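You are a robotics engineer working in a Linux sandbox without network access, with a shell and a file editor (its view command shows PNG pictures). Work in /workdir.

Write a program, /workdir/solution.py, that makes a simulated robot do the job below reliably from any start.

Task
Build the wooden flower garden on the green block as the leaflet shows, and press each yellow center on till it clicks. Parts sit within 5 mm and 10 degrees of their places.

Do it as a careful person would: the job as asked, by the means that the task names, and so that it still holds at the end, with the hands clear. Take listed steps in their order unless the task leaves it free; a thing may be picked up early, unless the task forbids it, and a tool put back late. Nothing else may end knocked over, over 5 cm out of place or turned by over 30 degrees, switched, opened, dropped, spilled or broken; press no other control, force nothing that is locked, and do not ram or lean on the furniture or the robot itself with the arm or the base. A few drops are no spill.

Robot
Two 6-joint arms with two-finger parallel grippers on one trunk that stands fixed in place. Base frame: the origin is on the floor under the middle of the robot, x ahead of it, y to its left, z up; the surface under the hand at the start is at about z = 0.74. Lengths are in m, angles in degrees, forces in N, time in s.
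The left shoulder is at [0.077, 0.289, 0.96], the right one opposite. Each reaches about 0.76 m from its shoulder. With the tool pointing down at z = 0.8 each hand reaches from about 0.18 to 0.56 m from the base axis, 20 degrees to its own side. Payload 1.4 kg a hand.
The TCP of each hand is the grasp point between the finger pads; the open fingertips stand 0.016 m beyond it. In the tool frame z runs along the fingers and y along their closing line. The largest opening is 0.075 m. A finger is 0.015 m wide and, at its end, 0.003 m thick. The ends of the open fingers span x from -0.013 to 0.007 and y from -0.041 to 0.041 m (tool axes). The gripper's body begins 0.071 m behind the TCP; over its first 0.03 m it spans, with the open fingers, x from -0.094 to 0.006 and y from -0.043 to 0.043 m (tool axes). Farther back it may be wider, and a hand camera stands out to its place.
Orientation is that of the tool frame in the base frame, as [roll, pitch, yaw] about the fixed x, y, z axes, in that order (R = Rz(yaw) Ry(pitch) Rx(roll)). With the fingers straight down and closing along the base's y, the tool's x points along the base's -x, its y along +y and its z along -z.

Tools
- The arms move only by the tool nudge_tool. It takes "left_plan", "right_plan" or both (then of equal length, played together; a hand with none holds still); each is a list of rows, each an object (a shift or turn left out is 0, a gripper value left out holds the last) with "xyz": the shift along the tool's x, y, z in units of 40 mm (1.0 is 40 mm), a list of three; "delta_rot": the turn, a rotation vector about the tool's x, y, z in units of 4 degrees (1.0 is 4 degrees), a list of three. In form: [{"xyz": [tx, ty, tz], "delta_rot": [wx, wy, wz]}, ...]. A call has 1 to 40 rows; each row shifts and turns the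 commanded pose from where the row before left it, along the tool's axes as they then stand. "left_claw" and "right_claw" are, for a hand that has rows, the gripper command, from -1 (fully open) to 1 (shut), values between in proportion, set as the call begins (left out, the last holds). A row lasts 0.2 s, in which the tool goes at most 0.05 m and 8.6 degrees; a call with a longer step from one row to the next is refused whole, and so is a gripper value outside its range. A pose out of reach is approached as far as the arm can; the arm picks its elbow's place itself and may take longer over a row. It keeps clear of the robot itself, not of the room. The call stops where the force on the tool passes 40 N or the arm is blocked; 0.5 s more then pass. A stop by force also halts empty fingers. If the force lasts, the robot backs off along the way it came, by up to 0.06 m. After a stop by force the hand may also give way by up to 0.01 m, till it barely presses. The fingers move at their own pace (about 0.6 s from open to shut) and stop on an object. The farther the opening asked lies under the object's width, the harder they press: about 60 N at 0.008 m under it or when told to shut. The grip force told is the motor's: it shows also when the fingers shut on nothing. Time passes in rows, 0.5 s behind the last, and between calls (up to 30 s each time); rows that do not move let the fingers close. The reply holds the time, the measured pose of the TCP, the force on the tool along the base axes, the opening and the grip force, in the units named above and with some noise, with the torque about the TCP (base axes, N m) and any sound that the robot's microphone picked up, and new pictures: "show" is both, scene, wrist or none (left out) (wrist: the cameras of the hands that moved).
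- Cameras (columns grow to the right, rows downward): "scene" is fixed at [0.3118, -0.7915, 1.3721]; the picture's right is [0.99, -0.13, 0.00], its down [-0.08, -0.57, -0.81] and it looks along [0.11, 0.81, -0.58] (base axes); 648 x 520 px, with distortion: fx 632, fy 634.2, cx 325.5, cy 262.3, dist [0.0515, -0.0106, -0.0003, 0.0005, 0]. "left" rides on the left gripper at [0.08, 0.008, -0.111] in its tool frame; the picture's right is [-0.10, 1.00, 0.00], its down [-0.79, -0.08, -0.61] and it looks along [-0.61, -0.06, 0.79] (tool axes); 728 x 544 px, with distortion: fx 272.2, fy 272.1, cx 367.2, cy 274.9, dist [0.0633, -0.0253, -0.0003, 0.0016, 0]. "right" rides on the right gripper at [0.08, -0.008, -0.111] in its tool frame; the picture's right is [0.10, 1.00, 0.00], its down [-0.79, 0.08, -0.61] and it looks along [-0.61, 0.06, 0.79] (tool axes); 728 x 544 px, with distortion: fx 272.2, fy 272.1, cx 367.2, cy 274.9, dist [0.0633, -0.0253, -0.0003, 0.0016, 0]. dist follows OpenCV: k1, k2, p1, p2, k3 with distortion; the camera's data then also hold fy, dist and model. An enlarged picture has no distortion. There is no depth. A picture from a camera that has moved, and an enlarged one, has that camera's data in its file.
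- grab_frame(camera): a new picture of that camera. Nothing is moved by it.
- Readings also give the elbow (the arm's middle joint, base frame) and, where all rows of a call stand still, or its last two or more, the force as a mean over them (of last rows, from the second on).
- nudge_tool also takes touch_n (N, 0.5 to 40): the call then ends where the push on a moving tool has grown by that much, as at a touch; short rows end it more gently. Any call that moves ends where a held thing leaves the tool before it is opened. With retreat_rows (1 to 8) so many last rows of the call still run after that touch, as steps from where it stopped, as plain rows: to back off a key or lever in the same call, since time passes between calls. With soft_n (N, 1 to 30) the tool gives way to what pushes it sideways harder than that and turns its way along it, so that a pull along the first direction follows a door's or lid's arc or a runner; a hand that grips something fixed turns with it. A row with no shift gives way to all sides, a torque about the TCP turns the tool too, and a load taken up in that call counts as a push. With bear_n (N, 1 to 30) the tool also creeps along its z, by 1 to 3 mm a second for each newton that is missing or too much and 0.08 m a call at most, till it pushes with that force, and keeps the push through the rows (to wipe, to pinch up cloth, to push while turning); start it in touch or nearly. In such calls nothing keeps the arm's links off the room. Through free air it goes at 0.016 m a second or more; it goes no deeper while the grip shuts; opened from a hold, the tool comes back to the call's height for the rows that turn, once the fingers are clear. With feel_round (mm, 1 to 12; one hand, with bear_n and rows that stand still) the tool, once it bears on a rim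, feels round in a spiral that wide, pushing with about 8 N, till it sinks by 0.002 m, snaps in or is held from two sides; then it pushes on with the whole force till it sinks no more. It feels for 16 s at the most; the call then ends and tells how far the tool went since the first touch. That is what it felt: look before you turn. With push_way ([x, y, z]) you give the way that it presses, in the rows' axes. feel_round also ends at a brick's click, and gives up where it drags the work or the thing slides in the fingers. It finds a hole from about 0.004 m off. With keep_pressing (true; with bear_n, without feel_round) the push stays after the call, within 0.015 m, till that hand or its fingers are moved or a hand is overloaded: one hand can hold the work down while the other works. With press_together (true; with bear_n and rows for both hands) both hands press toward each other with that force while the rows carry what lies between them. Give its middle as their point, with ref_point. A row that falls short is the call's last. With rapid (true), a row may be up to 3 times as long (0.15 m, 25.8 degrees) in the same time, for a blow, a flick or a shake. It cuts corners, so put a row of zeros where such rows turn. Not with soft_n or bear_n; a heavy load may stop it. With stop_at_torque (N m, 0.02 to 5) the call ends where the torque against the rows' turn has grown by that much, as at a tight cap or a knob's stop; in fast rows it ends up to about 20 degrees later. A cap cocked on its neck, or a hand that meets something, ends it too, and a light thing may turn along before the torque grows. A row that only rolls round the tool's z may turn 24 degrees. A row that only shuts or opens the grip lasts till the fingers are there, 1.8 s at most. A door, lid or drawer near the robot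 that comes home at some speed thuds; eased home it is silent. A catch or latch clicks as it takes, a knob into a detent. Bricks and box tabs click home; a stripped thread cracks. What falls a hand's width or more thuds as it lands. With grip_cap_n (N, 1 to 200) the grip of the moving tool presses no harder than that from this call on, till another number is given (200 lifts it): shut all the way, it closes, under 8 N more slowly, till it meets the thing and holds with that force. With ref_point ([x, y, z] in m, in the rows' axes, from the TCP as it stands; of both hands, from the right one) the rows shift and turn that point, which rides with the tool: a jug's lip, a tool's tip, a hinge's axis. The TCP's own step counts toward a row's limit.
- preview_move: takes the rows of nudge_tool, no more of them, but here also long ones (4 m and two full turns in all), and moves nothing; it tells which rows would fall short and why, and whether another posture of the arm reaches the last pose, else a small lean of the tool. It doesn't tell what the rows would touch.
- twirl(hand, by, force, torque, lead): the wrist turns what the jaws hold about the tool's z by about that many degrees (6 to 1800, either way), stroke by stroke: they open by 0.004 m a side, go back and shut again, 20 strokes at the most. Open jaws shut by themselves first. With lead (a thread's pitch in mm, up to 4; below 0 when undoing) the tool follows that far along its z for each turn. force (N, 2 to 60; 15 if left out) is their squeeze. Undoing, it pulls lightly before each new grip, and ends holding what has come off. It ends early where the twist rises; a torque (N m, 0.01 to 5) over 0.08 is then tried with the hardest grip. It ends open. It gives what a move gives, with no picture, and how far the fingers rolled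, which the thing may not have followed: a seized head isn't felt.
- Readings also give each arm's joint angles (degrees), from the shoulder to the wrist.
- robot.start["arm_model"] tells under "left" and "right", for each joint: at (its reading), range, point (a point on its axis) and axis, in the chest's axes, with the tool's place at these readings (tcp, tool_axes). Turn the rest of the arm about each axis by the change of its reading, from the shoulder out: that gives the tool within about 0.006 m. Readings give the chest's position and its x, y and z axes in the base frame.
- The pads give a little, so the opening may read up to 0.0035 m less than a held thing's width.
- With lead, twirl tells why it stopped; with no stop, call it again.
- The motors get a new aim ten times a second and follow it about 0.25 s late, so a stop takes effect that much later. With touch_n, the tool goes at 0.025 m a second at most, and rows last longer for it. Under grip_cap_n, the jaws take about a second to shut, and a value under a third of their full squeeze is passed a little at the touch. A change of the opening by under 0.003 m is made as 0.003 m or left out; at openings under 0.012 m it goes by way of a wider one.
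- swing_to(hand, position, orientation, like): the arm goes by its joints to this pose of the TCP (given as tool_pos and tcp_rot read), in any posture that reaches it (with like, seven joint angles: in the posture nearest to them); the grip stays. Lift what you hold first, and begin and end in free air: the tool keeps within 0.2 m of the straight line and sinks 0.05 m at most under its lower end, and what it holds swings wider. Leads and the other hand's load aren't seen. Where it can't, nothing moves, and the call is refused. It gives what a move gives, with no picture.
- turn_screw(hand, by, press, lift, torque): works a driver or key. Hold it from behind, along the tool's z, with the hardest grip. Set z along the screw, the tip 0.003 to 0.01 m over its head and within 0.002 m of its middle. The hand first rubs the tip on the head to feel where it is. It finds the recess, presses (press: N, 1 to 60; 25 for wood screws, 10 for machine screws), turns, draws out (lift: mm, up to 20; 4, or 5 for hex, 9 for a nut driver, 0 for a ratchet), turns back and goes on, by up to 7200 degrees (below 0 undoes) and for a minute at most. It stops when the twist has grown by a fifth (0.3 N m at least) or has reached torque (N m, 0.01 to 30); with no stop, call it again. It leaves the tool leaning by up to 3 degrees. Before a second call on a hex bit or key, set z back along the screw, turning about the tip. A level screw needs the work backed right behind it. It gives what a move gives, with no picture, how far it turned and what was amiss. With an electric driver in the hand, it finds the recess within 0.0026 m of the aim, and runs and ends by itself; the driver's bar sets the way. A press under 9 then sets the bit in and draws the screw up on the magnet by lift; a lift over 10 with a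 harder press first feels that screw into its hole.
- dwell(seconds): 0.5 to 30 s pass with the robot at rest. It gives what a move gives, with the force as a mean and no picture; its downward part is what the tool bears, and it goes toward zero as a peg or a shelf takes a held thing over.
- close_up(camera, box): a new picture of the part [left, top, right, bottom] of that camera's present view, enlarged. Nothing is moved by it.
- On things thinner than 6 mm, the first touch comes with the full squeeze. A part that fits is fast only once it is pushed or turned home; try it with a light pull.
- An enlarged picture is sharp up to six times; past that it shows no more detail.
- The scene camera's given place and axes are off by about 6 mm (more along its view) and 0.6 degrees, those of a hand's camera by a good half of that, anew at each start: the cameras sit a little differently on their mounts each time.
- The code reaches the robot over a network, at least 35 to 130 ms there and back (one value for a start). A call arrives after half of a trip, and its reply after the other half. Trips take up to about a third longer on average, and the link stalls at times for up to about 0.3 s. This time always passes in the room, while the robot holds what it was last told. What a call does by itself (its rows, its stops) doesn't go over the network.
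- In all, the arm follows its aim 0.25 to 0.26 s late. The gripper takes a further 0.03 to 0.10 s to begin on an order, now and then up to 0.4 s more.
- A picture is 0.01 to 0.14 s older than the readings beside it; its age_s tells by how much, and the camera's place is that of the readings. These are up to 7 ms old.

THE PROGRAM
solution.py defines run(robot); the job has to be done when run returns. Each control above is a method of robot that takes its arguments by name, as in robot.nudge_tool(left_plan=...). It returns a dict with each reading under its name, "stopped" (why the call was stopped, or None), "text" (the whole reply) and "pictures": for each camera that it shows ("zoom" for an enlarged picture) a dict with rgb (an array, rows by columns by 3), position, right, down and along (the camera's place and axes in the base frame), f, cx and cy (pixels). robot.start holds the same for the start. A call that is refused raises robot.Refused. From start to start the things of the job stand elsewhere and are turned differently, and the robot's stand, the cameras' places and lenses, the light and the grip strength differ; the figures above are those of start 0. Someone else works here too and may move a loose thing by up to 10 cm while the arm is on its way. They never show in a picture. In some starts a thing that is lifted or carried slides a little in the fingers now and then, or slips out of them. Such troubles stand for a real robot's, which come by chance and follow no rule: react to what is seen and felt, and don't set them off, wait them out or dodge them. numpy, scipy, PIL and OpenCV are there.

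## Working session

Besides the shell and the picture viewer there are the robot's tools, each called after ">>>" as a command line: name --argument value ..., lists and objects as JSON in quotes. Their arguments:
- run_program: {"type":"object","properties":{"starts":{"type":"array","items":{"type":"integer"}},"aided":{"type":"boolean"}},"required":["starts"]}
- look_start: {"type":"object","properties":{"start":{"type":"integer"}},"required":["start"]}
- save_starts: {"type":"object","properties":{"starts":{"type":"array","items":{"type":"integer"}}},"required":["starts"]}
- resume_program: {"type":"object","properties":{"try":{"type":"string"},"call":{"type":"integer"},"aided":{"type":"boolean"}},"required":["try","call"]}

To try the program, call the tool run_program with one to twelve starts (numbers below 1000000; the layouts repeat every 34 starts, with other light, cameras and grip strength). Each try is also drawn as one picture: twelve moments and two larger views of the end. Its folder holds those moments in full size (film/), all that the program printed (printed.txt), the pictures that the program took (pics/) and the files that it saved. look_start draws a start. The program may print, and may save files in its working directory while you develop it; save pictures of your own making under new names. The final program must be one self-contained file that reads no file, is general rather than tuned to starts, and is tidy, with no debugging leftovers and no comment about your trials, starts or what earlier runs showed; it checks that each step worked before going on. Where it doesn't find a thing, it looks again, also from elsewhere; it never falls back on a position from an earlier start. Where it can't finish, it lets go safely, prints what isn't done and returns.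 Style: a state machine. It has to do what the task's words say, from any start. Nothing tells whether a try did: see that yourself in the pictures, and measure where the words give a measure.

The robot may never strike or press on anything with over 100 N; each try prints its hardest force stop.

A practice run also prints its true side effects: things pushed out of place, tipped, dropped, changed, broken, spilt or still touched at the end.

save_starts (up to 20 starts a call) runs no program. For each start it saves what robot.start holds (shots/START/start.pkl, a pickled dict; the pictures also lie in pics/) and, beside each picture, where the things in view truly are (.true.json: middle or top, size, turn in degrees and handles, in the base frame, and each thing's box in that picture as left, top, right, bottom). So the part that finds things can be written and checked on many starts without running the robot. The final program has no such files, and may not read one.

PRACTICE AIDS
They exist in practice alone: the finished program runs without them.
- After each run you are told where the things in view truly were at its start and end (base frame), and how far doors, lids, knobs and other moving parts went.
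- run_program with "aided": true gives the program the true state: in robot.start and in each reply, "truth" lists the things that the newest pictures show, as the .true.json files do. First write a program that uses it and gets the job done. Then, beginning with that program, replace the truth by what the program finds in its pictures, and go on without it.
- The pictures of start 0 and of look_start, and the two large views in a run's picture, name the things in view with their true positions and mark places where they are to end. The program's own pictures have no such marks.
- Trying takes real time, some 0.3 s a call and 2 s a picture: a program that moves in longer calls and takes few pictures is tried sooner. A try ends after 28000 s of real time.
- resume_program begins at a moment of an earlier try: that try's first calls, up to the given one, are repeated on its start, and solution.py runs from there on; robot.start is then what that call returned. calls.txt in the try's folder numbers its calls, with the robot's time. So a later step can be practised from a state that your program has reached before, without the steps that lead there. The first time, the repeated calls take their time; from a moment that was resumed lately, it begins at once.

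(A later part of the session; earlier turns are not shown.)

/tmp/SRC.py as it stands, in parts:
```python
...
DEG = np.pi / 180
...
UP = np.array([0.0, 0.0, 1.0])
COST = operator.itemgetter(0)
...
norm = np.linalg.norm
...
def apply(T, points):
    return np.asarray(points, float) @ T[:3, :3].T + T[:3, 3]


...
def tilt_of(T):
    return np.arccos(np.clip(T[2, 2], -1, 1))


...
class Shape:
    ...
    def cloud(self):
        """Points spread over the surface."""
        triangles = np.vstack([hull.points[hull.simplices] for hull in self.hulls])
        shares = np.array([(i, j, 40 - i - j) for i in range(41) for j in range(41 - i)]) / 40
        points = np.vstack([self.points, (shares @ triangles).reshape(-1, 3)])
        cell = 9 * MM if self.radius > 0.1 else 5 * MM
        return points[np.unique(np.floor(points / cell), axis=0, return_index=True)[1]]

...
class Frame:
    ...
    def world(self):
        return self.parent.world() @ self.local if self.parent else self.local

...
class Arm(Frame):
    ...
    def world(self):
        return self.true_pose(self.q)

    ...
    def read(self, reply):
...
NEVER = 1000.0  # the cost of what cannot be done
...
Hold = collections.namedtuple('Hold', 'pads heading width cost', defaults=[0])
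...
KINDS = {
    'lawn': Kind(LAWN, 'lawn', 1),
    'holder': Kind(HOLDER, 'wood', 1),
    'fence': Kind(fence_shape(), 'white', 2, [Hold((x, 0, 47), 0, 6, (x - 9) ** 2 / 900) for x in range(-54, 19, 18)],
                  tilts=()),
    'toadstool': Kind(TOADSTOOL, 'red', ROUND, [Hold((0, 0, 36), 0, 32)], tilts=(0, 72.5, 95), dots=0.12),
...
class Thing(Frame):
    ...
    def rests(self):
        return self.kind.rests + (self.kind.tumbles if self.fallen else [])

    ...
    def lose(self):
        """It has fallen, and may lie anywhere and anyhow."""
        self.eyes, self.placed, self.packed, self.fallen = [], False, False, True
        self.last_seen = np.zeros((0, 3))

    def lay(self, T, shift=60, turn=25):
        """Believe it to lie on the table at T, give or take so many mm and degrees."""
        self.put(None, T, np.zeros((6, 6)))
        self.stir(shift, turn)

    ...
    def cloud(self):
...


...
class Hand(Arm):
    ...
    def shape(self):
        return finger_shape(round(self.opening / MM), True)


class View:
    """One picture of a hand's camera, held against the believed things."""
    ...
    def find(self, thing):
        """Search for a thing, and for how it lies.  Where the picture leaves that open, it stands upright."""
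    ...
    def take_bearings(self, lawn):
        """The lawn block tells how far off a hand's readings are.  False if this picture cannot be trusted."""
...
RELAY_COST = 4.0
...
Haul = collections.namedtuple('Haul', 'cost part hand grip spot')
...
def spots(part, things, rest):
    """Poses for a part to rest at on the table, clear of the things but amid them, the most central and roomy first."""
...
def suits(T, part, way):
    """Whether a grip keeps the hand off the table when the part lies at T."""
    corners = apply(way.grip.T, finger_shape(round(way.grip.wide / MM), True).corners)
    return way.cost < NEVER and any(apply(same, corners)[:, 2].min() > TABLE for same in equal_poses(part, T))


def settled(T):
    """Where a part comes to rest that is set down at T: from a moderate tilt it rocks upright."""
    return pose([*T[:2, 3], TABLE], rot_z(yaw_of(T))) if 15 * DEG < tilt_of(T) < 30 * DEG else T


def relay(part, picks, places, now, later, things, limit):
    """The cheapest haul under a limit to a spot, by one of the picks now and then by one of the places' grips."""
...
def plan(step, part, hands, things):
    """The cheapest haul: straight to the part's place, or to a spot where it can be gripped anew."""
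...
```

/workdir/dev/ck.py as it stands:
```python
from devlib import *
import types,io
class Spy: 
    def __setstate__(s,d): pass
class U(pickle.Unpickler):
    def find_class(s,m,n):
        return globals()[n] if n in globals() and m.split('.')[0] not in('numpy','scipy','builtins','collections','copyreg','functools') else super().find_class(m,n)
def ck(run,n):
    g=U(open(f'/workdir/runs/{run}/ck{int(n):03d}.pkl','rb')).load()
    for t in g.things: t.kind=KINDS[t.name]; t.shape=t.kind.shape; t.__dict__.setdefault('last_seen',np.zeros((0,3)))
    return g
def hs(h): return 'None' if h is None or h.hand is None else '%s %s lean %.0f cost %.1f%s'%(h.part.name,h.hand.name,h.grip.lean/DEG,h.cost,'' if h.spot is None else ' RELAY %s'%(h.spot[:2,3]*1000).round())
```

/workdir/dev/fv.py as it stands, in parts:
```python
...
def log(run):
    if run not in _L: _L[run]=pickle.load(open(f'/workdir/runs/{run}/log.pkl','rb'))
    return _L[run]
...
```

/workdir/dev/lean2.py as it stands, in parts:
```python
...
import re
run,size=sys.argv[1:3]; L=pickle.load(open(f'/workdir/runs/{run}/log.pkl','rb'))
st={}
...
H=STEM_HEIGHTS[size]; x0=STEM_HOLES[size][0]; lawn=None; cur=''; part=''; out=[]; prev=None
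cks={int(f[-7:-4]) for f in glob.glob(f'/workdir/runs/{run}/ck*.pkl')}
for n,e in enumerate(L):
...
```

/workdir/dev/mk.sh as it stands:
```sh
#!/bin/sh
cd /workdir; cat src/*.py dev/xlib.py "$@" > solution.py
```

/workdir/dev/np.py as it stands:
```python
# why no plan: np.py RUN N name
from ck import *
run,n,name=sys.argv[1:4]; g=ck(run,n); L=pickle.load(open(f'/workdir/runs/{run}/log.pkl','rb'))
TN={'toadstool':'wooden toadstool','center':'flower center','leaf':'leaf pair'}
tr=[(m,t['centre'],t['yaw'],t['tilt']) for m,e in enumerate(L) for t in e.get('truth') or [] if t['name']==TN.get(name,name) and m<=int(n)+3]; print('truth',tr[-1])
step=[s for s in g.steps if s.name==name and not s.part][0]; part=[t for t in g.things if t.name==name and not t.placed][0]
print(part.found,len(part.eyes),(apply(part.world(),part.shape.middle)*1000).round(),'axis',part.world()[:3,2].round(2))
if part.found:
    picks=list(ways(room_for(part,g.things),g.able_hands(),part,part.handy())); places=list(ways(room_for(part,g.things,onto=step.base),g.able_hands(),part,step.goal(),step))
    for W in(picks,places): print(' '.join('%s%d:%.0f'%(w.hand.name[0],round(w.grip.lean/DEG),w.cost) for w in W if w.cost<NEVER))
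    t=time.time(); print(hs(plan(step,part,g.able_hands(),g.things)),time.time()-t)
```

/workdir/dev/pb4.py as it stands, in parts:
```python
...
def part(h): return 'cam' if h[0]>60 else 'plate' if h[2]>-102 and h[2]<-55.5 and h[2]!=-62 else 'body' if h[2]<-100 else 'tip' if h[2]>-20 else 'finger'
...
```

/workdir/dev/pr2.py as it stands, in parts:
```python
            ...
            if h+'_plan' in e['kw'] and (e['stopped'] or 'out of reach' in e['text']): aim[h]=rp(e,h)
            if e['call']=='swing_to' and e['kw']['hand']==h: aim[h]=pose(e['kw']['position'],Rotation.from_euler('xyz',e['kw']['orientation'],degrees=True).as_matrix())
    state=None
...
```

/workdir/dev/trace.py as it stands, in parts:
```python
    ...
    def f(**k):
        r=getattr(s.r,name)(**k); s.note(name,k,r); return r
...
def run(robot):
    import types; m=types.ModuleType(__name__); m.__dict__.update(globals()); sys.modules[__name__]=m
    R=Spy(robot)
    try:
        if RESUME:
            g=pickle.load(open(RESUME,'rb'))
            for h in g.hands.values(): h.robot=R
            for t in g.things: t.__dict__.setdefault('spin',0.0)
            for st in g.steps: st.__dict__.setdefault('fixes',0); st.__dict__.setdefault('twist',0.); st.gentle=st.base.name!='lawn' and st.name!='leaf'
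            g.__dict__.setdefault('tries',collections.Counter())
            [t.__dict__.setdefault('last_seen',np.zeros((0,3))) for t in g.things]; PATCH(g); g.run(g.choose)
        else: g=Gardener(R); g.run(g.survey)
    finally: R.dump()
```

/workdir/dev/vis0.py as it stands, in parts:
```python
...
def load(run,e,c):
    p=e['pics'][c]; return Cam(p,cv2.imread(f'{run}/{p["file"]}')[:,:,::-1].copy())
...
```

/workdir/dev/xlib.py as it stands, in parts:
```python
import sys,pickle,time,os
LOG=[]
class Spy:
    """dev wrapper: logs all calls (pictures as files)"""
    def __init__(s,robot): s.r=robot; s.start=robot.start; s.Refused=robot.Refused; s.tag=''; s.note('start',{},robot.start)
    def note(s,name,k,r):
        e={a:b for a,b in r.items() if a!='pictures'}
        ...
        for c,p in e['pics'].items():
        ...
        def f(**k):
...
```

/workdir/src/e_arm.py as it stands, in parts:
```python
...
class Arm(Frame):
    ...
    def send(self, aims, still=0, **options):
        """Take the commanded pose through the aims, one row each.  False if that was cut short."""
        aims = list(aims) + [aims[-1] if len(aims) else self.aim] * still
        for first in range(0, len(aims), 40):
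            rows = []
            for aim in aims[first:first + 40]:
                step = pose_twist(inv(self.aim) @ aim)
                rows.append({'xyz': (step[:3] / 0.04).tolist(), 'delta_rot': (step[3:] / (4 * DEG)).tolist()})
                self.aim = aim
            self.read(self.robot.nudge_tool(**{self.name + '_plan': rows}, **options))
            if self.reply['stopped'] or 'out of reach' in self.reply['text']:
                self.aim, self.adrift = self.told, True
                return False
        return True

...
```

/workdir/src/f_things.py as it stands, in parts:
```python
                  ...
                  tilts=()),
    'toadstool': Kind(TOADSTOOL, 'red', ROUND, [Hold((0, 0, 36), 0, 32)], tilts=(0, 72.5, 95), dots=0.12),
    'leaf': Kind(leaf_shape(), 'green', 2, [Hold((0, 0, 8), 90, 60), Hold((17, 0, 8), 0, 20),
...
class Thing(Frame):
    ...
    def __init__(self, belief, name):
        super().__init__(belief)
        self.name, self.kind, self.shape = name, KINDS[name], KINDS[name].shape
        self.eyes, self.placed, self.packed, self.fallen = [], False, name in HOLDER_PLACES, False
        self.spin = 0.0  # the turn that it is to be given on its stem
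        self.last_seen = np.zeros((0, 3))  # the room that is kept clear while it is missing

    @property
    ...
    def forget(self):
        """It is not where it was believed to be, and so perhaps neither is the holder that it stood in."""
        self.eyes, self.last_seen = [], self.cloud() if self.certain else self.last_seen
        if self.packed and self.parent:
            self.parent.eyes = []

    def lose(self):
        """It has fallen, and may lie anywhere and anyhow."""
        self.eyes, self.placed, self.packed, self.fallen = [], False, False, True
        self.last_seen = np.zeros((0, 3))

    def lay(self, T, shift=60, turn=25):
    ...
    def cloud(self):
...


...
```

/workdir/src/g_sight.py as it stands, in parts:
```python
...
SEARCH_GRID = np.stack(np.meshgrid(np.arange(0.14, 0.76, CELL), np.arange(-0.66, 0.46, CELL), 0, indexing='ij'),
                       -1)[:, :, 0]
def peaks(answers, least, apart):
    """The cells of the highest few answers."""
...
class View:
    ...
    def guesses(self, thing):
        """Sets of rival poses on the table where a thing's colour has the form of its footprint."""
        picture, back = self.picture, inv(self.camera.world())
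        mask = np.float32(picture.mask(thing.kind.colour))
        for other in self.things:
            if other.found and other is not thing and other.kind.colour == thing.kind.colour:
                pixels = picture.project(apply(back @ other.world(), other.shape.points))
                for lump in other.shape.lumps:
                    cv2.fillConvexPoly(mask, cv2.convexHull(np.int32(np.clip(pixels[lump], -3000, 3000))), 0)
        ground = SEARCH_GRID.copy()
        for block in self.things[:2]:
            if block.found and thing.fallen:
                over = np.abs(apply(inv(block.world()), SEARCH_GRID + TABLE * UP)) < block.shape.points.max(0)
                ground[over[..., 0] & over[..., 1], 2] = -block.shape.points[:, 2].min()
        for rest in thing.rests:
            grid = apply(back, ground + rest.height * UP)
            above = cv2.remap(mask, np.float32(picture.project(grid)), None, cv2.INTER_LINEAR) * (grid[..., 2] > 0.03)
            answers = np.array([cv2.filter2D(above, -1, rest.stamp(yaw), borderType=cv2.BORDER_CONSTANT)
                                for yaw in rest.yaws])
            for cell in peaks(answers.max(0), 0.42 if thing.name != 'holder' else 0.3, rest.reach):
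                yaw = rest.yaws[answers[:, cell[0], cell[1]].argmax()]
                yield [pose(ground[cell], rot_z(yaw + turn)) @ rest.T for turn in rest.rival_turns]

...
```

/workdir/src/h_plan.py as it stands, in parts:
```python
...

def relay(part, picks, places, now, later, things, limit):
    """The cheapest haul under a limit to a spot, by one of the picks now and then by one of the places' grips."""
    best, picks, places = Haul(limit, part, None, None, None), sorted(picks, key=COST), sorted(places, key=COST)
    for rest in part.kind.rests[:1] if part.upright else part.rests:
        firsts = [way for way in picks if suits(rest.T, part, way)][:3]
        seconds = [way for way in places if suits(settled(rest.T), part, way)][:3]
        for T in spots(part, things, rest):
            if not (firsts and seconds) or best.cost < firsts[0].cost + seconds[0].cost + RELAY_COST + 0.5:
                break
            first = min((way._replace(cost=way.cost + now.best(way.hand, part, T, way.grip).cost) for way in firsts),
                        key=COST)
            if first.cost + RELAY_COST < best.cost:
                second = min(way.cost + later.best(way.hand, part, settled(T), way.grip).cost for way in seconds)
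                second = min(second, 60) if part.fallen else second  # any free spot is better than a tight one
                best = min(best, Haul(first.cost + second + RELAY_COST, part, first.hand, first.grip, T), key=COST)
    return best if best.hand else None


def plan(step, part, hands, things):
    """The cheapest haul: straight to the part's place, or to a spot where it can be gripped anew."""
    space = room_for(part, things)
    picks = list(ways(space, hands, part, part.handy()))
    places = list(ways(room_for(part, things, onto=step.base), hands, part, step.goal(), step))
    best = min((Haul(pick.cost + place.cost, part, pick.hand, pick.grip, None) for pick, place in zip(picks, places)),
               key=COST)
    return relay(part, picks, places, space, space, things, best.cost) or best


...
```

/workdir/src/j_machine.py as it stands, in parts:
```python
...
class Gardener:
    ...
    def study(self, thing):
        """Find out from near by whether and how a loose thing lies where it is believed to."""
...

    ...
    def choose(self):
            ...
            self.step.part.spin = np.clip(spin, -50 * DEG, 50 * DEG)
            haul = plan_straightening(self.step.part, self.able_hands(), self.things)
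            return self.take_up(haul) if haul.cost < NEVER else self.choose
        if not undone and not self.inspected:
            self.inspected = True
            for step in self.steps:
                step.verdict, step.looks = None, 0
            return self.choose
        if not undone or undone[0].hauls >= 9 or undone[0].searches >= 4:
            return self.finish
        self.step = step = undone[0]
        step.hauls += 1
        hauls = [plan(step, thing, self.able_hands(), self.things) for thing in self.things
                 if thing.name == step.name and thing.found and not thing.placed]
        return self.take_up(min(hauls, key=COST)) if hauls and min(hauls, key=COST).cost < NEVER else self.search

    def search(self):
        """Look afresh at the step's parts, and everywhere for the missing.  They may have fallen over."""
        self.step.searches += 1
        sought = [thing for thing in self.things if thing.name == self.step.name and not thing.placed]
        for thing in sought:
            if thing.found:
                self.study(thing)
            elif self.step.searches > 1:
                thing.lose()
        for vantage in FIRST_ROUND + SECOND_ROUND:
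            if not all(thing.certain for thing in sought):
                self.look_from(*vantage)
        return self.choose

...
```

```bash
cd /workdir; export OMP_NUM_THREADS=1; grep -v "^    #" runs/035_start102/trace.txt | awk '/APPROACH.*toadstool/{p=1} p' | cut -c1-200 | head -50; python3 - <<'E'
import pickle
L=pickle.load(open('/workdir/runs/035_start102/log.pkl','rb'))
prev=None
for n,e in enumerate(L):
    for t in e.get('truth') or []:
        if 'toad' in t['name']:
            k=(t['centre'],t['yaw'],t['tilt'])
            if k!=prev: print(n,e.get('time'),k)
            prev=k
    if 'heard' in e.get('text',''): print(n,[l for l in e['text'].splitlines() if 'heard' in l])
E
for r in 100 101 103 104 105; do echo "== $r"; grep -E "=plumb|=lean|CRASH|RECOVER" runs/035_start$r/trace.txt | tr -s ' ' | tr '\n' ' ' | cut -c1-700; echo; done
```

```text
APPROACH @34 t105 toadstool right lean 22 x-4 cost 1.8
CHOOSE @35 t112
     #####P###.######
SEARCH @35 t112
CHOOSE @40 t157
     #####P##########
APPROACH @40 t157 toadstool right lean -41 x8 cost 9.1 RELAY
CHOOSE @41 t171
     #####P###.######
SEARCH @41 t171
CHOOSE @46 t216
     #####P##########
APPROACH @46 t216 toadstool right lean -56 x10 cost 11.3 RELAY
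CHOOSE @47 t227
     #####P###.######
SEARCH @47 t227
CHOOSE @52 t278
     #####P##########
APPROACH @52 t278 toadstool right lean -72 x11 cost 12.2 RELAY
GRIP @54 t288
    @55 t296 off [646.8 -251.5 796.4] F [3.2 0.6 -1.5] op 50.1 sq 0  
    @56 t299 off [647.0 -250.5 763.5] F [-0.4 -1.0 -0.2] op 50.1 sq 0  
    @58 t300 off [648.2 -250.2 763.6] F [0.0 -0.1 1.5] op 30.0 sq 60  
    @59 t302 off [73.0 318.2 63.3] F [0.0 -0.8 -1.1] op 30.0 sq 60  
CARRY @59 t302
SET_DOWN @60 t309
    @62 t313 off [-260.8 69.6 25.9] F [1.3 1.7 0.1] op 30.0 sq 60  
    @63 t314 off [-261.9 65.1 15.0] F [-1.9 -1.2 1.6] op 30.0 sq 60  
    @64 t316 off [-260.1 62.9 -1.9] F [-1.0 -1.5 3.0] op 29.7 sq 60  
    @65 t318 off [-261.3 64.7 -5.2] F [-0.8 -1.3 0.2] op 49.8 sq 0  
    @66 t319 off [387.2 60.1 806.0] F [-0.5 0.3 0.5] op 49.8 sq 0  
CHOOSE @66 t319
     #####P##########
APPROACH @66 t319 toadstool right lean -17 x5 cost 5.7
CHOOSE @67 t326
     #####P###.######
SEARCH @67 t326
CHOOSE @72 t381
     #####P##########
FINISH @72 t381
0 0.0 ([0.552, -0.23, 0.766], -2.0, 0)
35 111.5 ([0.657, -0.255, 0.766], 149.0, 155)
35 ['heard: thud']
36 118.4 ([0.646, -0.252, 0.766], 151.0, 180)
58 300.5 ([0.647, -0.253, 0.766], 151.0, 179)
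59 302.4 ([0.647, -0.253, 0.806], 151.0, 179)
60 309.0 ([0.383, 0.061, 0.789], 164.0, 124)
62 312.6 ([0.388, 0.058, 0.788], 165.0, 124)
63 314.1 ([0.385, 0.058, 0.778], 165.0, 124)
64 315.9 ([0.382, 0.056, 0.762], 164.0, 124)
65 317.5 ([0.383, 0.058, 0.762], 158.0, 123)
== 100
 =plumb [0.1 -0.5 1.0]  =lean [-0.0 -0.0]  =plumb [0.3 -0.4 1.2]  =lean [0.2 0.9]  =plumb [-0.1 0.1 1.6]  =lean [-0.0 0.5]  =lean [-0.3 0.9]  =lean [-0.2 1.0]  =lean [-0.4 1.3]  =lean [0.2 0.6] 

== 101
 =plumb [-0.1 1.0 0.5]  =lean [0.1 0.6]  =plumb [1.1 -0.0 0.9]  =lean [-1.1 1.1]  =plumb [1.0 -0.2 1.0]  =lean [0.4 -0.1]  =lean [0.2 0.9]  =lean [-0.9 1.3]  =lean [0.1 1.0] 

== 103
 =plumb [0.6 0.6 1.1]  =lean [0.3 0.4]  =plumb [-0.2 0.5 2.0]  =lean [0.2 -0.9]  =lean [-0.3 0.2]  =plumb [0.0 0.1 0.8]  =lean [0.0 0.2]  =lean [-0.1 0.9]  =lean [-0.5 0.4]  =lean [0.0 0.8] 

== 104
RECOVER @45 t118 the toadstool is no longer there RECOVER @62 t225 the fingers missed the toadstool  =plumb [-0.7 -0.1 0.3]  =lean [-0.7 0.6]  =plumb [-0.7 0.4 1.8]  =lean [-0.1 0.0]  =plumb [-0.2 -1.0 1.0]  =lean [0.7 -0.5]  =lean [0.3 -1.2]  =lean [0.1 -0.8]  =lean [-0.2 -0.5] 

== 105
 =plumb [-0.3 -0.3 1.0]  =lean [-0.2 -0.8]  =plumb [0.1 0.5 0.7]  =lean [0.1 0.1]  =plumb [0.5 -0.4 0.9]  =lean [0.1 -0.1]  =lean [-0.3 0.6]  =lean [-0.1 1.1]  =lean [0.1 0.7] 
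```

```bash
cd /workdir; export OMP_NUM_THREADS=1; cat > dev/tt.py <<'E'
# true path of a thing: tt.py RUN name
import pickle,sys
L=pickle.load(open(f'/workdir/runs/{sys.argv[1]}/log.pkl','rb')); prev=None
for n,e in enumerate(L):
    for t in e.get('truth') or []:
        if sys.argv[2] in t['name']:
            k=(t['centre'],t['yaw'],t['tilt'])
            if k!=prev and n<int((sys.argv+[9999])[3]): print(n,e.get('time'),k,'hand',e.get('right_tool_pos'))
            prev=k
    if 'thud' in e.get('text',''): print(n,'thud')
E
python3 dev/tt.py 035_start104 toad 90 | head -24; grep -v "^    [#@]" runs/035_start104/trace.txt | awk '/APPROACH.*toadstool/{p=1} /APPROACH.*stem/{p=0} p' | grep -v -E "^     #|CHOOSE" | tr '\n' ';' | cut -c1-900; echo; rm -f dev/t1.png; python3 dev/fv.py -w 480 035_start102:41:toad 035_start102:47:toad 035_start102:53:toad 035_start102:54 035_start102:61 035_start102:67:toad
```

```text
0 0.0 ([0.475, -0.267, 0.766], -6.0, 0) hand [0.3081, -0.1262, 1.0026]
44 117.8 ([0.403, -0.247, 0.762], 144.0, 123) hand [0.473, -0.2653, 0.7855]
44 thud
62 225.1 ([0.398, -0.237, 0.762], 103.0, 123) hand [0.4014, -0.2365, 0.7697]
63 226.8 ([0.393, -0.244, 0.762], 128.0, 123) hand [0.4025, -0.236, 0.7706]
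75 253.2 ([0.393, -0.245, 0.762], 128.0, 123) hand [0.3885, -0.2361, 0.7642]
76 255.0 ([0.393, -0.244, 0.807], 128.0, 123) hand [0.3884, -0.2358, 0.8101]
77 260.0 ([0.44, 0.089, 0.786], -91.0, 73) hand [0.438, 0.0964, 0.7941]
79 263.4 ([0.442, 0.086, 0.787], -89.0, 71) hand [0.4429, 0.0912, 0.7952]
80 265.0 ([0.44, 0.086, 0.772], -87.0, 72) hand [0.4389, 0.0936, 0.7802]
81 266.7 ([0.44, 0.085, 0.752], -87.0, 72) hand [0.4381, 0.0933, 0.7606]
82 268.3 ([0.439, 0.086, 0.752], -95.0, 73) hand [0.439, 0.0943, 0.7595]
APPROACH @40 t107 toadstool right lean 8 x-1 cost 1.0;GRIP @42 t113;RECOVER @45 t118 the toadstool is no longer there;APPROACH @47 t119 toadstool right lean -72 x11 cost 12.9 RELAY;SEARCH @48 t132;APPROACH @52 t173 toadstool right lean -72 x11 cost 12.7 RELAY;SEARCH @53 t183;APPROACH @55 t203 toadstool right lean -90 x12 cost 16.0 RELAY;GRIP @57 t214;RECOVER @62 t225 the fingers missed the toadstool;APPROACH @65 t228 toadstool right lean -108 x11 cost 17.7 RELAY;GRIP @67 t238;CARRY @76 t255;SET_DOWN @77 t260;APPROACH @83 t270 toadstool left lean -34 x8 cost 6.1 RELAY;GRIP @86 t283;CARRY @91 t302;SET_DOWN @92 t308;APPROACH @98 t318 toadstool left lean 8 x-1 cost 0.9;GRIP @100 t324;CARRY @105 t333;SIGHT @106 t335;LINE_UP @107 t335;ENTER @113 t341;    =off [1.4 -2.0 19.7] tilt 0.1;BACK_OUT @131 t366;CARRY @132 t367;SIGHT @133 t368;LINE_UP @134 t368;ENTER @140 t374;    =off [-0.1 -0.1 21.8] 

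035_start102:41:toad toadstool sup 0.08 n3 [ -2.20 -87.32  15.76  -3.09  -0.01  -0.29]
035_start102:47:toad toadstool sup 0.45 n23 [  2.06 -43.24  27.18 -14.76  -6.96  -0.39]
035_start102:53:toad toadstool sup 0.74 n31 [-0.81  0.11 -0.15  0.32  1.58  5.72]
035_start102:54 toadstool sup 0.64 n147 [-0.05  0.00 -0.03 -0.00  0.22 -0.16]
035_start102:61 toadstool sup 0.31 n61 [-0.40 -0.06 -0.38  0.01  0.40  0.01]
035_start102:67:toad toadstool sup 0.33 n6 [ -8.93  19.95 100.28   4.28  -0.07   0.37]
```

View /workdir/dev/t1.png

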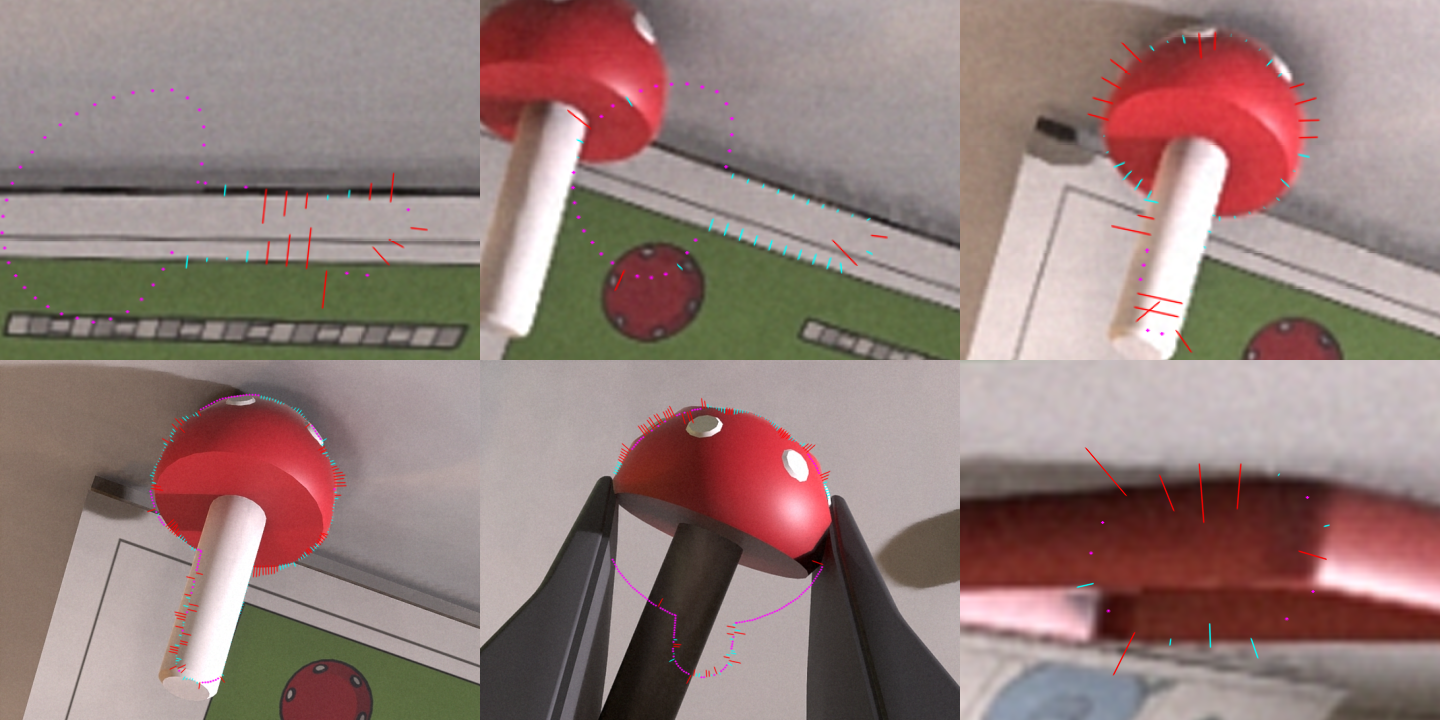

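```bash
cd /workdir; export OMP_NUM_THREADS=1; python3 - <<'E'
from dev.ed import *
sub(F,"[Hold((0, 0, 36), 0, 32)], tilts=(0, 72.5, 95), dots=0.12),","[Hold((0, 0, 36), 0, 32)], dots=0.12,\n                      tumbles=(72.5, 95, 123, 152, 180)),")
sub(F,'''        """It is not where it was believed to be, and so perhaps neither is the holder that it stood in."""
        self.eyes, self.last_seen = [], self.cloud() if self.certain else self.last_seen
''','''        """It is not as it was believed to be.  It may have fallen over, or have been moved with its holder."""
        if self.certain:
            self.last_seen, self.fallen = self.cloud(), self.fallen or bool(self.kind.tumbles and not self.packed)
        self.eyes = []
''')
cut(H,"def relay(","def plan(step",'''def relay(part, picks, places, now, later, things, limit):
    """The cheapest haul under a limit to a spot, by one of the picks now and then by one of the places' grips.

    A fallen part may need further relays; then any free spot will do, and the more upright it lies there the better.
    """
    best, picks, places = Haul(limit, part, None, None, None), sorted(picks, key=COST), sorted(places, key=COST)
    for rest in part.kind.rests[:1] if part.upright else part.rests:
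        firsts = [way for way in picks if suits(rest.T, part, way)][:3]
        seconds = [way for way in places if suits(settled(rest.T), part, way)][:3]
        further = 10 + tilt_of(rest.T) / (4 * DEG) if tilt_of(rest.T) < tilt_of(part.world()) - 15 * DEG else 60
        further = further if part.fallen else NEVER
        least = min([further, *map(COST, seconds)])
        for T in spots(part, things, rest):
            if not firsts or best.cost < firsts[0].cost + least + RELAY_COST + 0.5:
                break
            first = min((way._replace(cost=way.cost + now.best(way.hand, part, T, way.grip).cost) for way in firsts),
                        key=COST)
            if first.cost + least + RELAY_COST < best.cost:
                second = min([further] + [way.cost + later.best(way.hand, part, settled(T), way.grip).cost
                                          for way in seconds])
                best = min(best, Haul(first.cost + second + RELAY_COST, part, first.hand, first.grip, T), key=COST)
    return best if best.hand else None


''')
E
cat > dev/tf.py <<'E'
# offline: find a fallen toadstool in logged pictures.  tf.py RUN from to
from ck import *
run,lo,hi=sys.argv[1],int(sys.argv[2]),int(sys.argv[3]); name=(sys.argv+['toadstool'])[4]
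L=pickle.load(open(f'/workdir/runs/{run}/log.pkl','rb')); cks=sorted(int(f[-7:-4]) for f in glob.glob(f'/workdir/runs/{run}/ck*.pkl'))
def dat(e):
    d=dict(next(iter(e['pics'].values()))); d['rgb']=cv2.imread(f'/workdir/runs/{run}/'+d['file'])[:,:,::-1]; return d
ims=[]
for n in range(lo,hi+1):
    e=L[n]
    if not e['pics']: continue
    tr=[t for t in e.get('truth') or [] if name in t['name']]
    if not tr or tr[0]['centre'][2]>.77: continue
    tr=tr[0]; m=max(k for k in range(n+1) if 'right_tool_pos' in L[k] and L[k]['call'] in('nudge_tool','swing_to','start'))
    w=max(k for k in range(n+1) if L[k]['pics'] and 'zoom' not in L[k]['pics'])
    g=ck(run,max(c for c in cks if c<=max(n,cks[0]))); h=g.hands[next(iter(L[w]['pics']))]; h.read(L[m])
    t=[t for t in g.things if t.name==name][0]; t.lose()
    v=View(h,dat(L[w]),g.things); v.take_bearings(g.lawn)
    if w!=n: v=View(h,dat(e),g.things)
    t0=time.time(); ok=v.find(t); mid=apply(t.world(),t.shape.middle); far=norm(h.camera.world()[:3,3]-tr['centre'])
    print(n,'f%d'%v.picture.f,'far %.0f'%(far*1e3),'true tilt',tr['tilt'],'|','tilt %.0f az %.0f err %s'%(tilt_of(t.world())/DEG,np.arctan2(*t.world()[1::-1,2])/DEG,((mid-tr['centre'])*1e3).round()) if ok else 'not found','%.1fs'%(time.time()-t0),flush=True)
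E
python3 dev/tf.py 035_start102 36 57; python3 dev/tf.py 035_start102 66 72; python3 dev/tf.py 035_start104 45 74
```

```text
36 f272 far 607 true tilt 180 | not found 16.6s
37 f272 far 589 true tilt 180 | not found 12.0s
38 f272 far 501 true tilt 180 | tilt 179 az -49 err [11.00  2.00 -3.00] 16.7s
39 f272 far 497 true tilt 180 | not found 1.7s
40 f272 far 442 true tilt 180 | tilt 76 az -162 err [ 16.00   4.00 -11.00] 6.7s
41 f272 far 143 true tilt 180 | tilt 178 az 178 err [10.00 -1.00 -2.00] 10.1s
42 f272 far 607 true tilt 180 | not found 17.4s
43 f272 far 589 true tilt 180 | not found 12.1s
44 f272 far 498 true tilt 180 | tilt 102 az -162 err [ 26.00   6.00 -16.00] 16.1s
45 f272 far 496 true tilt 180 | not found 2.0s
46 f272 far 443 true tilt 180 | tilt 93 az 93 err [  7.00 -11.00  -9.00] 7.1s
47 f272 far 145 true tilt 180 | tilt 178 az -168 err [ 9.00  0.00 -2.00] 7.9s
48 f272 far 606 true tilt 180 | tilt 124 az -46 err [-149.00  603.00   -6.00] 17.6s
49 f272 far 587 true tilt 180 | tilt 65 az 23 err [-14.00 -12.00 -12.00] 12.2s
50 f272 far 500 true tilt 180 | tilt 103 az -162 err [ 27.00   7.00 -17.00] 17.5s
51 f272 far 496 true tilt 180 | not found 1.9s
52 f272 far 443 true tilt 180 | tilt 156 az -130 err [12.00  4.00 -2.00] 7.0s
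53 f272 far 152 true tilt 180 | tilt 178 az -165 err [10.00  0.00 -2.00] 5.9s
54 f1323 far 152 true tilt 180 | tilt 180 az -169 err [ 7.00 -0.00 -1.00] 10.8s
57 f272 far 137 true tilt 180 | tilt 175 az 179 err [11.00  3.00 -1.00] 4.6s
67 f272 far 148 true tilt 123 | tilt 143 az 86 err [-1.00 -3.00  2.00] 17.8s
68 f272 far 450 true tilt 123 | tilt 125 az -41 err [ 110.00  288.00    1.00] 17.7s
69 f272 far 518 true tilt 123 | tilt 91 az -162 err [  52.00  275.00    1.00] 15.6s
70 f272 far 543 true tilt 123 | tilt 100 az -165 err [10.00 10.00 -8.00] 18.0s
71 f272 far 390 true tilt 123 | not found 2.1s
72 f272 far 418 true tilt 123 | tilt 122 az 168 err [ 8.00  4.00 -4.00] 8.4s
45 f272 far 131 true tilt 123 | tilt 122 az 156 err [ 5.00  1.00 -2.00] 5.0s
47 f272 far 152 true tilt 123 | tilt 121 az 156 err [ 5.00 -1.00 -3.00] 5.5s
48 f272 far 175 true tilt 123 | tilt 144 az 149 err [ 5.00 -2.00 -1.00] 5.6s
49 f272 far 428 true tilt 123 | tilt 126 az 156 err [11.00 -3.00 -7.00] 17.2s
50 f272 far 419 true tilt 123 | not found 14.3s
51 f272 far 371 true tilt 123 | tilt 90 az 170 err [ 9.00  2.00 -9.00] 18.1s
52 f272 far 364 true tilt 123 | tilt 116 az 155 err [ 7.00 -3.00 -5.00] 9.8s
53 f272 far 175 true tilt 123 | tilt 147 az 160 err [ 6.00 -2.00 -1.00] 8.3s
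54 f272 far 425 true tilt 123 | tilt 136 az 156 err [11.00 -3.00 -8.00] 18.3s
55 f272 far 417 true tilt 123 | tilt 122 az 157 err [ 9.00 -1.00 -4.00] 15.3s
56 f272 far 167 true tilt 123 | tilt 124 az 155 err [ 9.00 -3.00 -3.00] 5.9s
57 f1346 far 167 true tilt 123 | tilt 123 az 155 err [ 7.00 -2.00 -1.00] 6.8s
61 f272 far 144 true tilt 123 | not found 5.1s
65 f272 far 154 true tilt 123 | tilt 74 az 14 err [-20.00   6.00 -11.00] 5.4s
66 f272 far 175 true tilt 123 | tilt 122 az 140 err [ 8.00 -2.00 -3.00] 8.4s
67 f1353 far 175 true tilt 123 | tilt 122 az 140 err [ 7.00 -2.00 -2.00] 5.9s
74 f272 far 145 true tilt 123 | not found 1.6s
```

```bash
cd /workdir; export OMP_NUM_THREADS=1; python3 - <<'E'
from dev.ed import *
sub(F,"        self.last_seen = np.zeros((0, 3))  # the room that is kept clear while it is missing\n","        self.last_seen = None  # while it is missing, it is sought near this pose, which is kept clear\n")
sub(F,"self.last_seen, self.fallen = self.cloud(), self.fallen","self.last_seen, self.fallen = self.world(), self.fallen")
sub(F,'''        self.eyes, self.placed, self.packed, self.fallen = [], False, False, True
        self.last_seen = np.zeros((0, 3))
''','''        self.eyes, self.last_seen, self.placed, self.packed, self.fallen = [], None, False, False, True
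''')
sub(F,'''        return apply(self.world(), self.shape.cloud) if self.found else self.last_seen
''','''        T = self.world() if self.found else self.last_seen
        return np.zeros((0, 3)) if T is None else apply(T, self.shape.cloud)
''')
sub(G,'''        for rest in thing.rests:
            grid = apply(back, ground + rest.height * UP)
''','''        last = thing.world() if thing.found and thing.name != 'lawn' else thing.last_seen
        near = 1 if last is None else np.float32(norm(SEARCH_GRID - last[:3, 3] * [1, 1, 0], axis=2) < 0.19)
        for rest in thing.rests:
            grid = apply(back, ground + rest.height * UP)
''')
sub(G,"peaks(answers.max(0), 0.42","peaks(answers.max(0) * near, 0.42")
sub(J,'''            if thing.found:
                self.study(thing)
            elif self.step.searches > 1:
                thing.lose()
''','''            if thing.found:
                self.study(thing)
            elif self.step.searches > 1:
                thing.lose()
            elif thing.last_seen is not None:
                thing.lay(thing.last_seen)
                self.study(thing)
''')
sub(J,"undone[0].hauls >= 9 or undone[0].searches >= 4","undone[0].hauls >= 16 or undone[0].searches >= 6")
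sub('/workdir/dev/ck.py',"t.__dict__.setdefault('last_seen',np.zeros((0,3)))","t.last_seen=x if (x:=t.__dict__.get('last_seen')) is not None and x.shape==(4,4) else None")
sub('/workdir/dev/trace.py',"[t.__dict__.setdefault('last_seen',np.zeros((0,3))) for t in g.things];","[t.__dict__.update(kind=KINDS[t.name],shape=KINDS[t.name].shape,last_seen=x if (x:=t.__dict__.get('last_seen')) is not None and x.shape==(4,4) else None) for t in g.things];")
E
awk 'length>120' src/*.py; sed -n '/def guesses/,/def take_bearings/p' src/g_sight.py; ls runs/035_start102/ck* runs/035_start104/ck0[0-5]* | tr '\n' ' '
```

```text
    def guesses(self, thing):
        """Sets of rival poses on the table where a thing's colour has the form of its footprint."""
        picture, back = self.picture, inv(self.camera.world())
        mask = np.float32(picture.mask(thing.kind.colour))
        for other in self.things:
            if other.found and other is not thing and other.kind.colour == thing.kind.colour:
                pixels = picture.project(apply(back @ other.world(), other.shape.points))
                for lump in other.shape.lumps:
                    cv2.fillConvexPoly(mask, cv2.convexHull(np.int32(np.clip(pixels[lump], -3000, 3000))), 0)
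        ground = SEARCH_GRID.copy()
        for block in self.things[:2]:
            if block.found and thing.fallen:
                over = np.abs(apply(inv(block.world()), SEARCH_GRID + TABLE * UP)) < block.shape.points.max(0)
                ground[over[..., 0] & over[..., 1], 2] = -block.shape.points[:, 2].min()
        last = thing.world() if thing.found and thing.name != 'lawn' else thing.last_seen
        near = 1 if last is None else np.float32(norm(SEARCH_GRID - last[:3, 3] * [1, 1, 0], axis=2) < 0.19)
        for rest in thing.rests:
            grid = apply(back, ground + rest.height * UP)
            above = cv2.remap(mask, np.float32(picture.project(grid)), None, cv2.INTER_LINEAR) * (grid[..., 2] > 0.03)
            answers = np.array([cv2.filter2D(above, -1, rest.stamp(yaw), borderType=cv2.BORDER_CONSTANT)
                                for yaw in rest.yaws])
            for cell in peaks(answers.max(0) * near, 0.42 if thing.name != 'holder' else 0.3, rest.reach):
                yaw = rest.yaws[answers[:, cell[0], cell[1]].argmax()]
                yield [pose(ground[cell], rot_z(yaw + turn)) @ rest.T for turn in rest.rival_turns]

    def merit(self, thing, fit):
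        """How well the picture bears a fit out.  The holder is known best by the stems that stand in it."""
        stems = [other.name for other in self.things if other.packed and 'stem' in other.name]
        if not fit or thing.name != 'holder' or not stems:
            return fit.count * fit.support if fit else 0
        posts = [(*HOLDER_PLACES[name], z) for name in stems for z in range(6, 50, 4)]
        pixels = self.picture.project(apply(fit.T, np.array(posts) * MM))
        columns, rows = np.int32(pixels[self.picture.shows(pixels)] + 0.5).T
        return fit.count * (self.picture.mask('green')[rows, columns].sum() / len(posts) - 0.3)

    def find(self, thing):
        """Search for a thing, and for how it lies.  Where the picture leaves that open, it stands upright."""
        back, holder = inv(self.camera.world()), self.things[1]
        if thing.packed and holder.found:
            thing.put(holder, at_mm(*HOLDER_PLACES[thing.name], -HOLE_DEPTH), np.zeros((6, 6)))
            thing.stir()
            if self.track(thing):
                return True
        finds = []
        for T in itertools.chain([thing.world()] * thing.found, *self.guesses(thing)):
            thing.lay(T)
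            fit = self.fit(thing, 3, back @ T)
            if self.merit(thing, fit) > 0:
                sight, coloured = self.filled(thing, fit.T)
                if sight > 0.6 and coloured > thing.kind.support - 0.15:
                    finds.append((-self.merit(thing, fit) - 6 * (thing.upright and not thing.fallen), T, fit.T))
        for _, T, start in sorted(finds, key=COST):
            thing.lay(T)
            if self.observe(thing, 0, start):
                return True
        return False

    def take_bearings(self, lawn):
runs/035_start102/ck010.pkl runs/035_start102/ck034.pkl runs/035_start102/ck035.pkl runs/035_start102/ck040.pkl runs/035_start102/ck041.pkl runs/035_start102/ck046.pkl runs/035_start102/ck047.pkl runs/035_start102/ck052.pkl runs/035_start102/ck066.pkl runs/035_start102/ck067.pkl runs/035_start102/ck072.pkl runs/035_start104/ck010.pkl runs/035_start104/ck040.pkl runs/035_start104/ck047.pkl runs/035_start104/ck048.pkl runs/035_start104/ck052.pkl runs/035_start104/ck053.pkl runs/035_start104/ck055.pkl 
```

```bash
cd /workdir; export OMP_NUM_THREADS=1; python3 - <<'E'
from dev.ed import *
sub(G,"        last = thing.world() if thing.found and thing.name != 'lawn' else thing.last_seen\n","        last = None if thing.found else thing.last_seen\n")
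E
cat > dev/opt.py <<'E'
LIMIT=2
RESUME='/workdir/runs/035_start102/ck034.pkl'
E
sh dev/mk.sh dev/trace.py dev/opt.py; python3 -m py_compile solution.py && echo ok
```

```text
ok
```

>>> resume_program --try "035_start102" --call 34 --aided true

```text
start 102: the program ran to its end; ended at 220 s after 9 calls; force stops 0; side effects: none; picture: runs/036_start102/film.png
truly, at the start (base frame, m): lawn block middle [0.384, -0.113, 0.753], turned -87.0 degrees; short stem middle [0.4, -0.345, 0.797], turned -149.0 degrees; leaf pair middle [0.567, 0.13, 0.744], turned 92.0 degrees; pink blossom middle [0.516, 0.21, 0.744], turned -164.0 degrees; long stem middle [0.443, -0.319, 0.83], turned -149.0 degrees; leaf pair middle [0.378, 0.168, 0.744], turned 109.0 degrees; purple blossom middle [0.292, 0.086, 0.744], turned -86.0 degrees; middling stem middle [0.358, -0.371, 0.812], turned -149.0 degrees; leaf pair middle [0.558, -0.055, 0.744], turned 23.0 degrees; red blossom middle [0.527, -0.13, 0.744], turned 14.0 degrees; picket fence middle [0.356, -0.321, 0.776], turned -149.0 degrees; wooden toadstool middle [0.552, -0.23, 0.766], turned -2.0 degrees; flower center middle [0.268, -0.034, 0.748], turned 86.0 degrees; flower center middle [0.497, -0.029, 0.748], turned 60.0 degrees; flower center middle [0.324, 0.145, 0.748], turned 16.0 degrees; stem block middle [0.367, -0.34, 0.752], turned -149.0 degrees
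truly, at the end (base frame, m): lawn block middle [0.384, -0.113, 0.753], turned -87.0 degrees; short stem middle [0.4, -0.345, 0.797], turned -149.0 degrees; leaf pair middle [0.567, 0.13, 0.744], turned 92.0 degrees; pink blossom middle [0.516, 0.21, 0.744], turned -164.0 degrees; long stem middle [0.443, -0.319, 0.83], turned -149.0 degrees; leaf pair middle [0.378, 0.168, 0.744], turned 109.0 degrees; purple blossom middle [0.292, 0.086, 0.744], turned -86.0 degrees; middling stem middle [0.358, -0.371, 0.812], turned -149.0 degrees; leaf pair middle [0.558, -0.055, 0.744], turned 23.0 degrees; red blossom middle [0.527, -0.13, 0.744], turned 14.0 degrees; picket fence middle [0.347, -0.08, 0.778], turned -87.0 degrees; wooden toadstool middle [0.646, -0.252, 0.766], turned 151.0 degrees; flower center middle [0.268, -0.034, 0.748], turned 86.0 degrees; flower center middle [0.497, -0.029, 0.748], turned 60.0 degrees; flower center middle [0.324, 0.145, 0.748], turned 16.0 degrees; worn pad middle [0.3, 0.345, 0.744], turned 180.0 degrees
Not put on: toadstool, long stem, middling stem, short stem, leaf, leaf, leaf, pink blossom, red blossom, purple blossom, center, center, center
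```

```bash
cd /workdir; export OMP_NUM_THREADS=1; grep -v -E "FAIL|^     #" runs/036_start102/trace.txt | cut -c1-130 | grep -v "lawn" | head -40; python3 dev/np.py 036_start102 2 toadstool 2>&1 | tail -5 | cut -c1-400
```

```text
CHOOSE @0 t105
APPROACH @0 t105 toadstool right lean 22 x-4 cost 1.8
    #1 fit toadstool f272 sup 0.75 n21 d[0.9 3.9 -10.6 3.2 9.6 -0.4] s[2.86 0.59 0.87 1.08 2.40 8.65]
    #1 fit toadstool f272 sup 0.75 n18 d[3.8 19.5 -6.8 15.5 -2.7 10.1] s[3.32 1.31 1.29 1.14 3.06 8.89]
    #1 fit toadstool f272 sup 0.74 n20 d[1.4 -11.5 -1.7 0.6 4.2 -0.5] s[1.86 4.39 1.85 3.31 1.59 12.91]
    #1 fit toadstool f272 sup 0.81 n22 d[6.0 -18.8 -1.3 -17.6 7.1 -24.7] s[3.08 0.97 0.58 1.15 2.59 12.89]
    #1 fit toadstool f272 sup 0.77 n20 d[10.5 -1.5 -4.6 -3.9 5.0 -5.4] s[3.48 0.61 0.74 0.99 2.86 12.42]
    #1 fit toadstool f272 sup 0.74 n17 d[1.8 1.5 -5.0 -8.0 3.7 -9.2] s[3.52 2.48 0.95 2.41 3.22 10.63]
    #1 fit toadstool f272 sup 0.74 n17 d[-2.9 12.0 -1.1 1.4 6.8 -0.4] s[2.12 3.48 1.16 2.86 1.66 11.18]
    #1 fit toadstool f272 sup 0.78 n21 d[-8.6 -3.5 0.5 -2.8 4.2 -8.2] s[4.57 1.85 1.52 1.58 3.36 16.98]
    #1 fit toadstool f272 sup 0.76 n19 d[5.9 -19.0 -1.4 -18.0 6.9 -23.7] s[3.39 1.12 0.68 1.26 2.95 13.13]
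    #1 fit toadstool f272 sup 0.81 n22 d[0.7 -0.5 0.4 -0.1 1.6 1.3] s[2.99 1.57 0.61 1.39 2.44 13.65]
CHOOSE @1 t113
APPROACH @1 t113 toadstool right lean -108 x10 cost 27.7 RELAY
    #2 fit toadstool f272 sup 0.75 n47 d[-19.4 5.5 4.0 4.1 13.5 -2.8] s[1.46 0.58 0.39 0.83 2.02 7.34]
    #2 fit toadstool f272 sup 0.89 n57 d[-4.0 1.1 0.1 1.7 4.9 3.7] s[0.91 0.27 0.35 0.42 1.13 5.31]
CHOOSE @2 t126
APPROACH @2 t126 toadstool right lean 142 x-6 cost 28.3 RELAY
    #3 fit toadstool f272 sup 0.94 n32 d[-0.6 0.3 2.7 1.0 -2.2 -4.4] s[1.89 1.78 1.25 2.75 2.91 3.44]
    #3 fit toadstool f272 sup 0.97 n33 d[0.9 0.6 0.7 0.8 -1.3 -4.2] s[1.79 1.70 1.25 2.63 2.76 3.37]
    #4 fit toadstool f1625 sup 1.00 n210 d[-4.9 -0.7 -2.0 -0.8 6.6 -0.7] s[0.93 0.98 0.51 1.52 1.43 0.82]
    #4 fit toadstool f1625 sup 1.00 n211 d[6.3 4.0 -20.6 6.5 -7.6 -0.5] s[0.71 0.71 0.46 1.07 1.08 0.87]
    #4 fit toadstool f1625 sup 0.65 n144 d[10.8 3.1 7.9 6.0 -26.4 -7.9] s[0.65 0.13 0.44 0.22 0.62 3.48]
    #4 fit toadstool f1625 sup 0.70 n155 d[15.0 1.9 8.1 0.2 -27.5 2.8] s[0.47 0.12 0.47 0.20 0.42 3.01]
    #4 fit toadstool f1625 sup 0.72 n157 d[10.2 -1.0 6.2 -4.3 -16.7 2.2] s[0.49 0.12 0.37 0.20 0.52 3.31]
    #4 fit toadstool f1625 sup 0.71 n156 d[12.6 1.3 7.5 0.1 -19.6 0.8] s[0.49 0.12 0.44 0.21 0.52 3.23]
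    #4 fit toadstool f1625 sup 0.70 n152 d[7.1 -1.0 6.7 -2.5 -11.6 4.3] s[0.56 0.10 0.38 0.18 0.67 3.26]
    #4 fit toadstool f1625 sup 0.70 n154 d[7.0 2.6 7.1 4.8 -12.8 1.3] s[0.53 0.12 0.42 0.20 0.64 3.23]
    #4 fit toadstool f1625 sup 0.71 n156 d[13.8 -4.4 8.3 -6.0 -22.3 5.4] s[0.47 0.12 0.49 0.20 0.44 3.02]
    #4 fit toadstool f1625 sup 0.71 n158 d[12.6 2.6 7.2 7.4 -21.0 -5.4] s[0.52 0.12 0.51 0.19 0.54 2.71]
    #4 fit toadstool f1625 sup 0.73 n158 d[13.5 -5.7 6.8 -7.3 -23.0 1.4] s[0.48 0.13 0.42 0.20 0.44 3.29]
    #4 fit toadstool f1625 sup 0.71 n164 d[9.8 -1.6 5.4 -1.5 -19.4 -0.4] s[0.48 0.11 0.41 0.19 0.49 3.70]
    #4 fit toadstool f1625 sup 0.70 n155 d[4.7 -4.9 6.0 -7.8 -14.2 1.1] s[0.52 0.11 0.15 0.22 1.52 3.99]
    #4 fit toadstool f1625 sup 0.68 n147 d[10.8 2.0 8.0 3.1 -24.3 -1.7] s[0.71 0.12 0.29 0.21 0.96 4.09]
    #4 fit toadstool f1625 sup 0.71 n158 d[8.7 2.2 7.2 1.8 -20.0 5.4] s[0.60 0.10 0.23 0.19 0.97 3.31]
    #4 fit toadstool f1625 sup 0.76 n167 d[-22.9 -9.4 15.6 -16.9 38.0 -0.8] s[0.87 0.08 0.55 0.13 0.65 2.67]
    #4 fit toadstool f1625 sup 0.75 n155 d[-23.8 4.0 14.8 6.4 39.2 -3.2] s[0.71 0.14 0.53 0.19 0.72 2.21]
    #4 fit toadstool f1625 sup 0.73 n157 d[-10.6 0.5 4.0 1.8 15.2 1.0] s[0.74 0.10 0.63 0.16 0.52 2.25]
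    #4 fit toadstool f1625 sup 0.73 n159 d[-11.3 2.6 4.2 5.2 16.6 2.6] s[0.73 0.10 0.60 0.16 0.50 2.29]
    #4 fit toadstool f1625 sup 0.64 n144 d[-2.4 1.6 -1.1 2.4 -4.1 -2.7] s[1.72 0.11 0.43 0.20 1.72 3.87]
truth (5, [0.646, -0.252, 0.766], 151.0, 180)
True 2 [ 656.00 -253.00  765.00] axis [-0.04  0.00 -1.00]
r-127:0 r142:6
r-34:15 r-26:10 r-17:2 r-8:1 r0:0 r8:0 r15:0 r22:1 r29:2 r35:3 r41:4 r48:13 r54:15 r-41:17 r63:20 l-26:12 l29:2 l35:2 l41:3 l48:11 l54:13 l63:16
toadstool right lean 142 cost 28.3 RELAY [ 370.00   50.00] 4.9573822021484375
```

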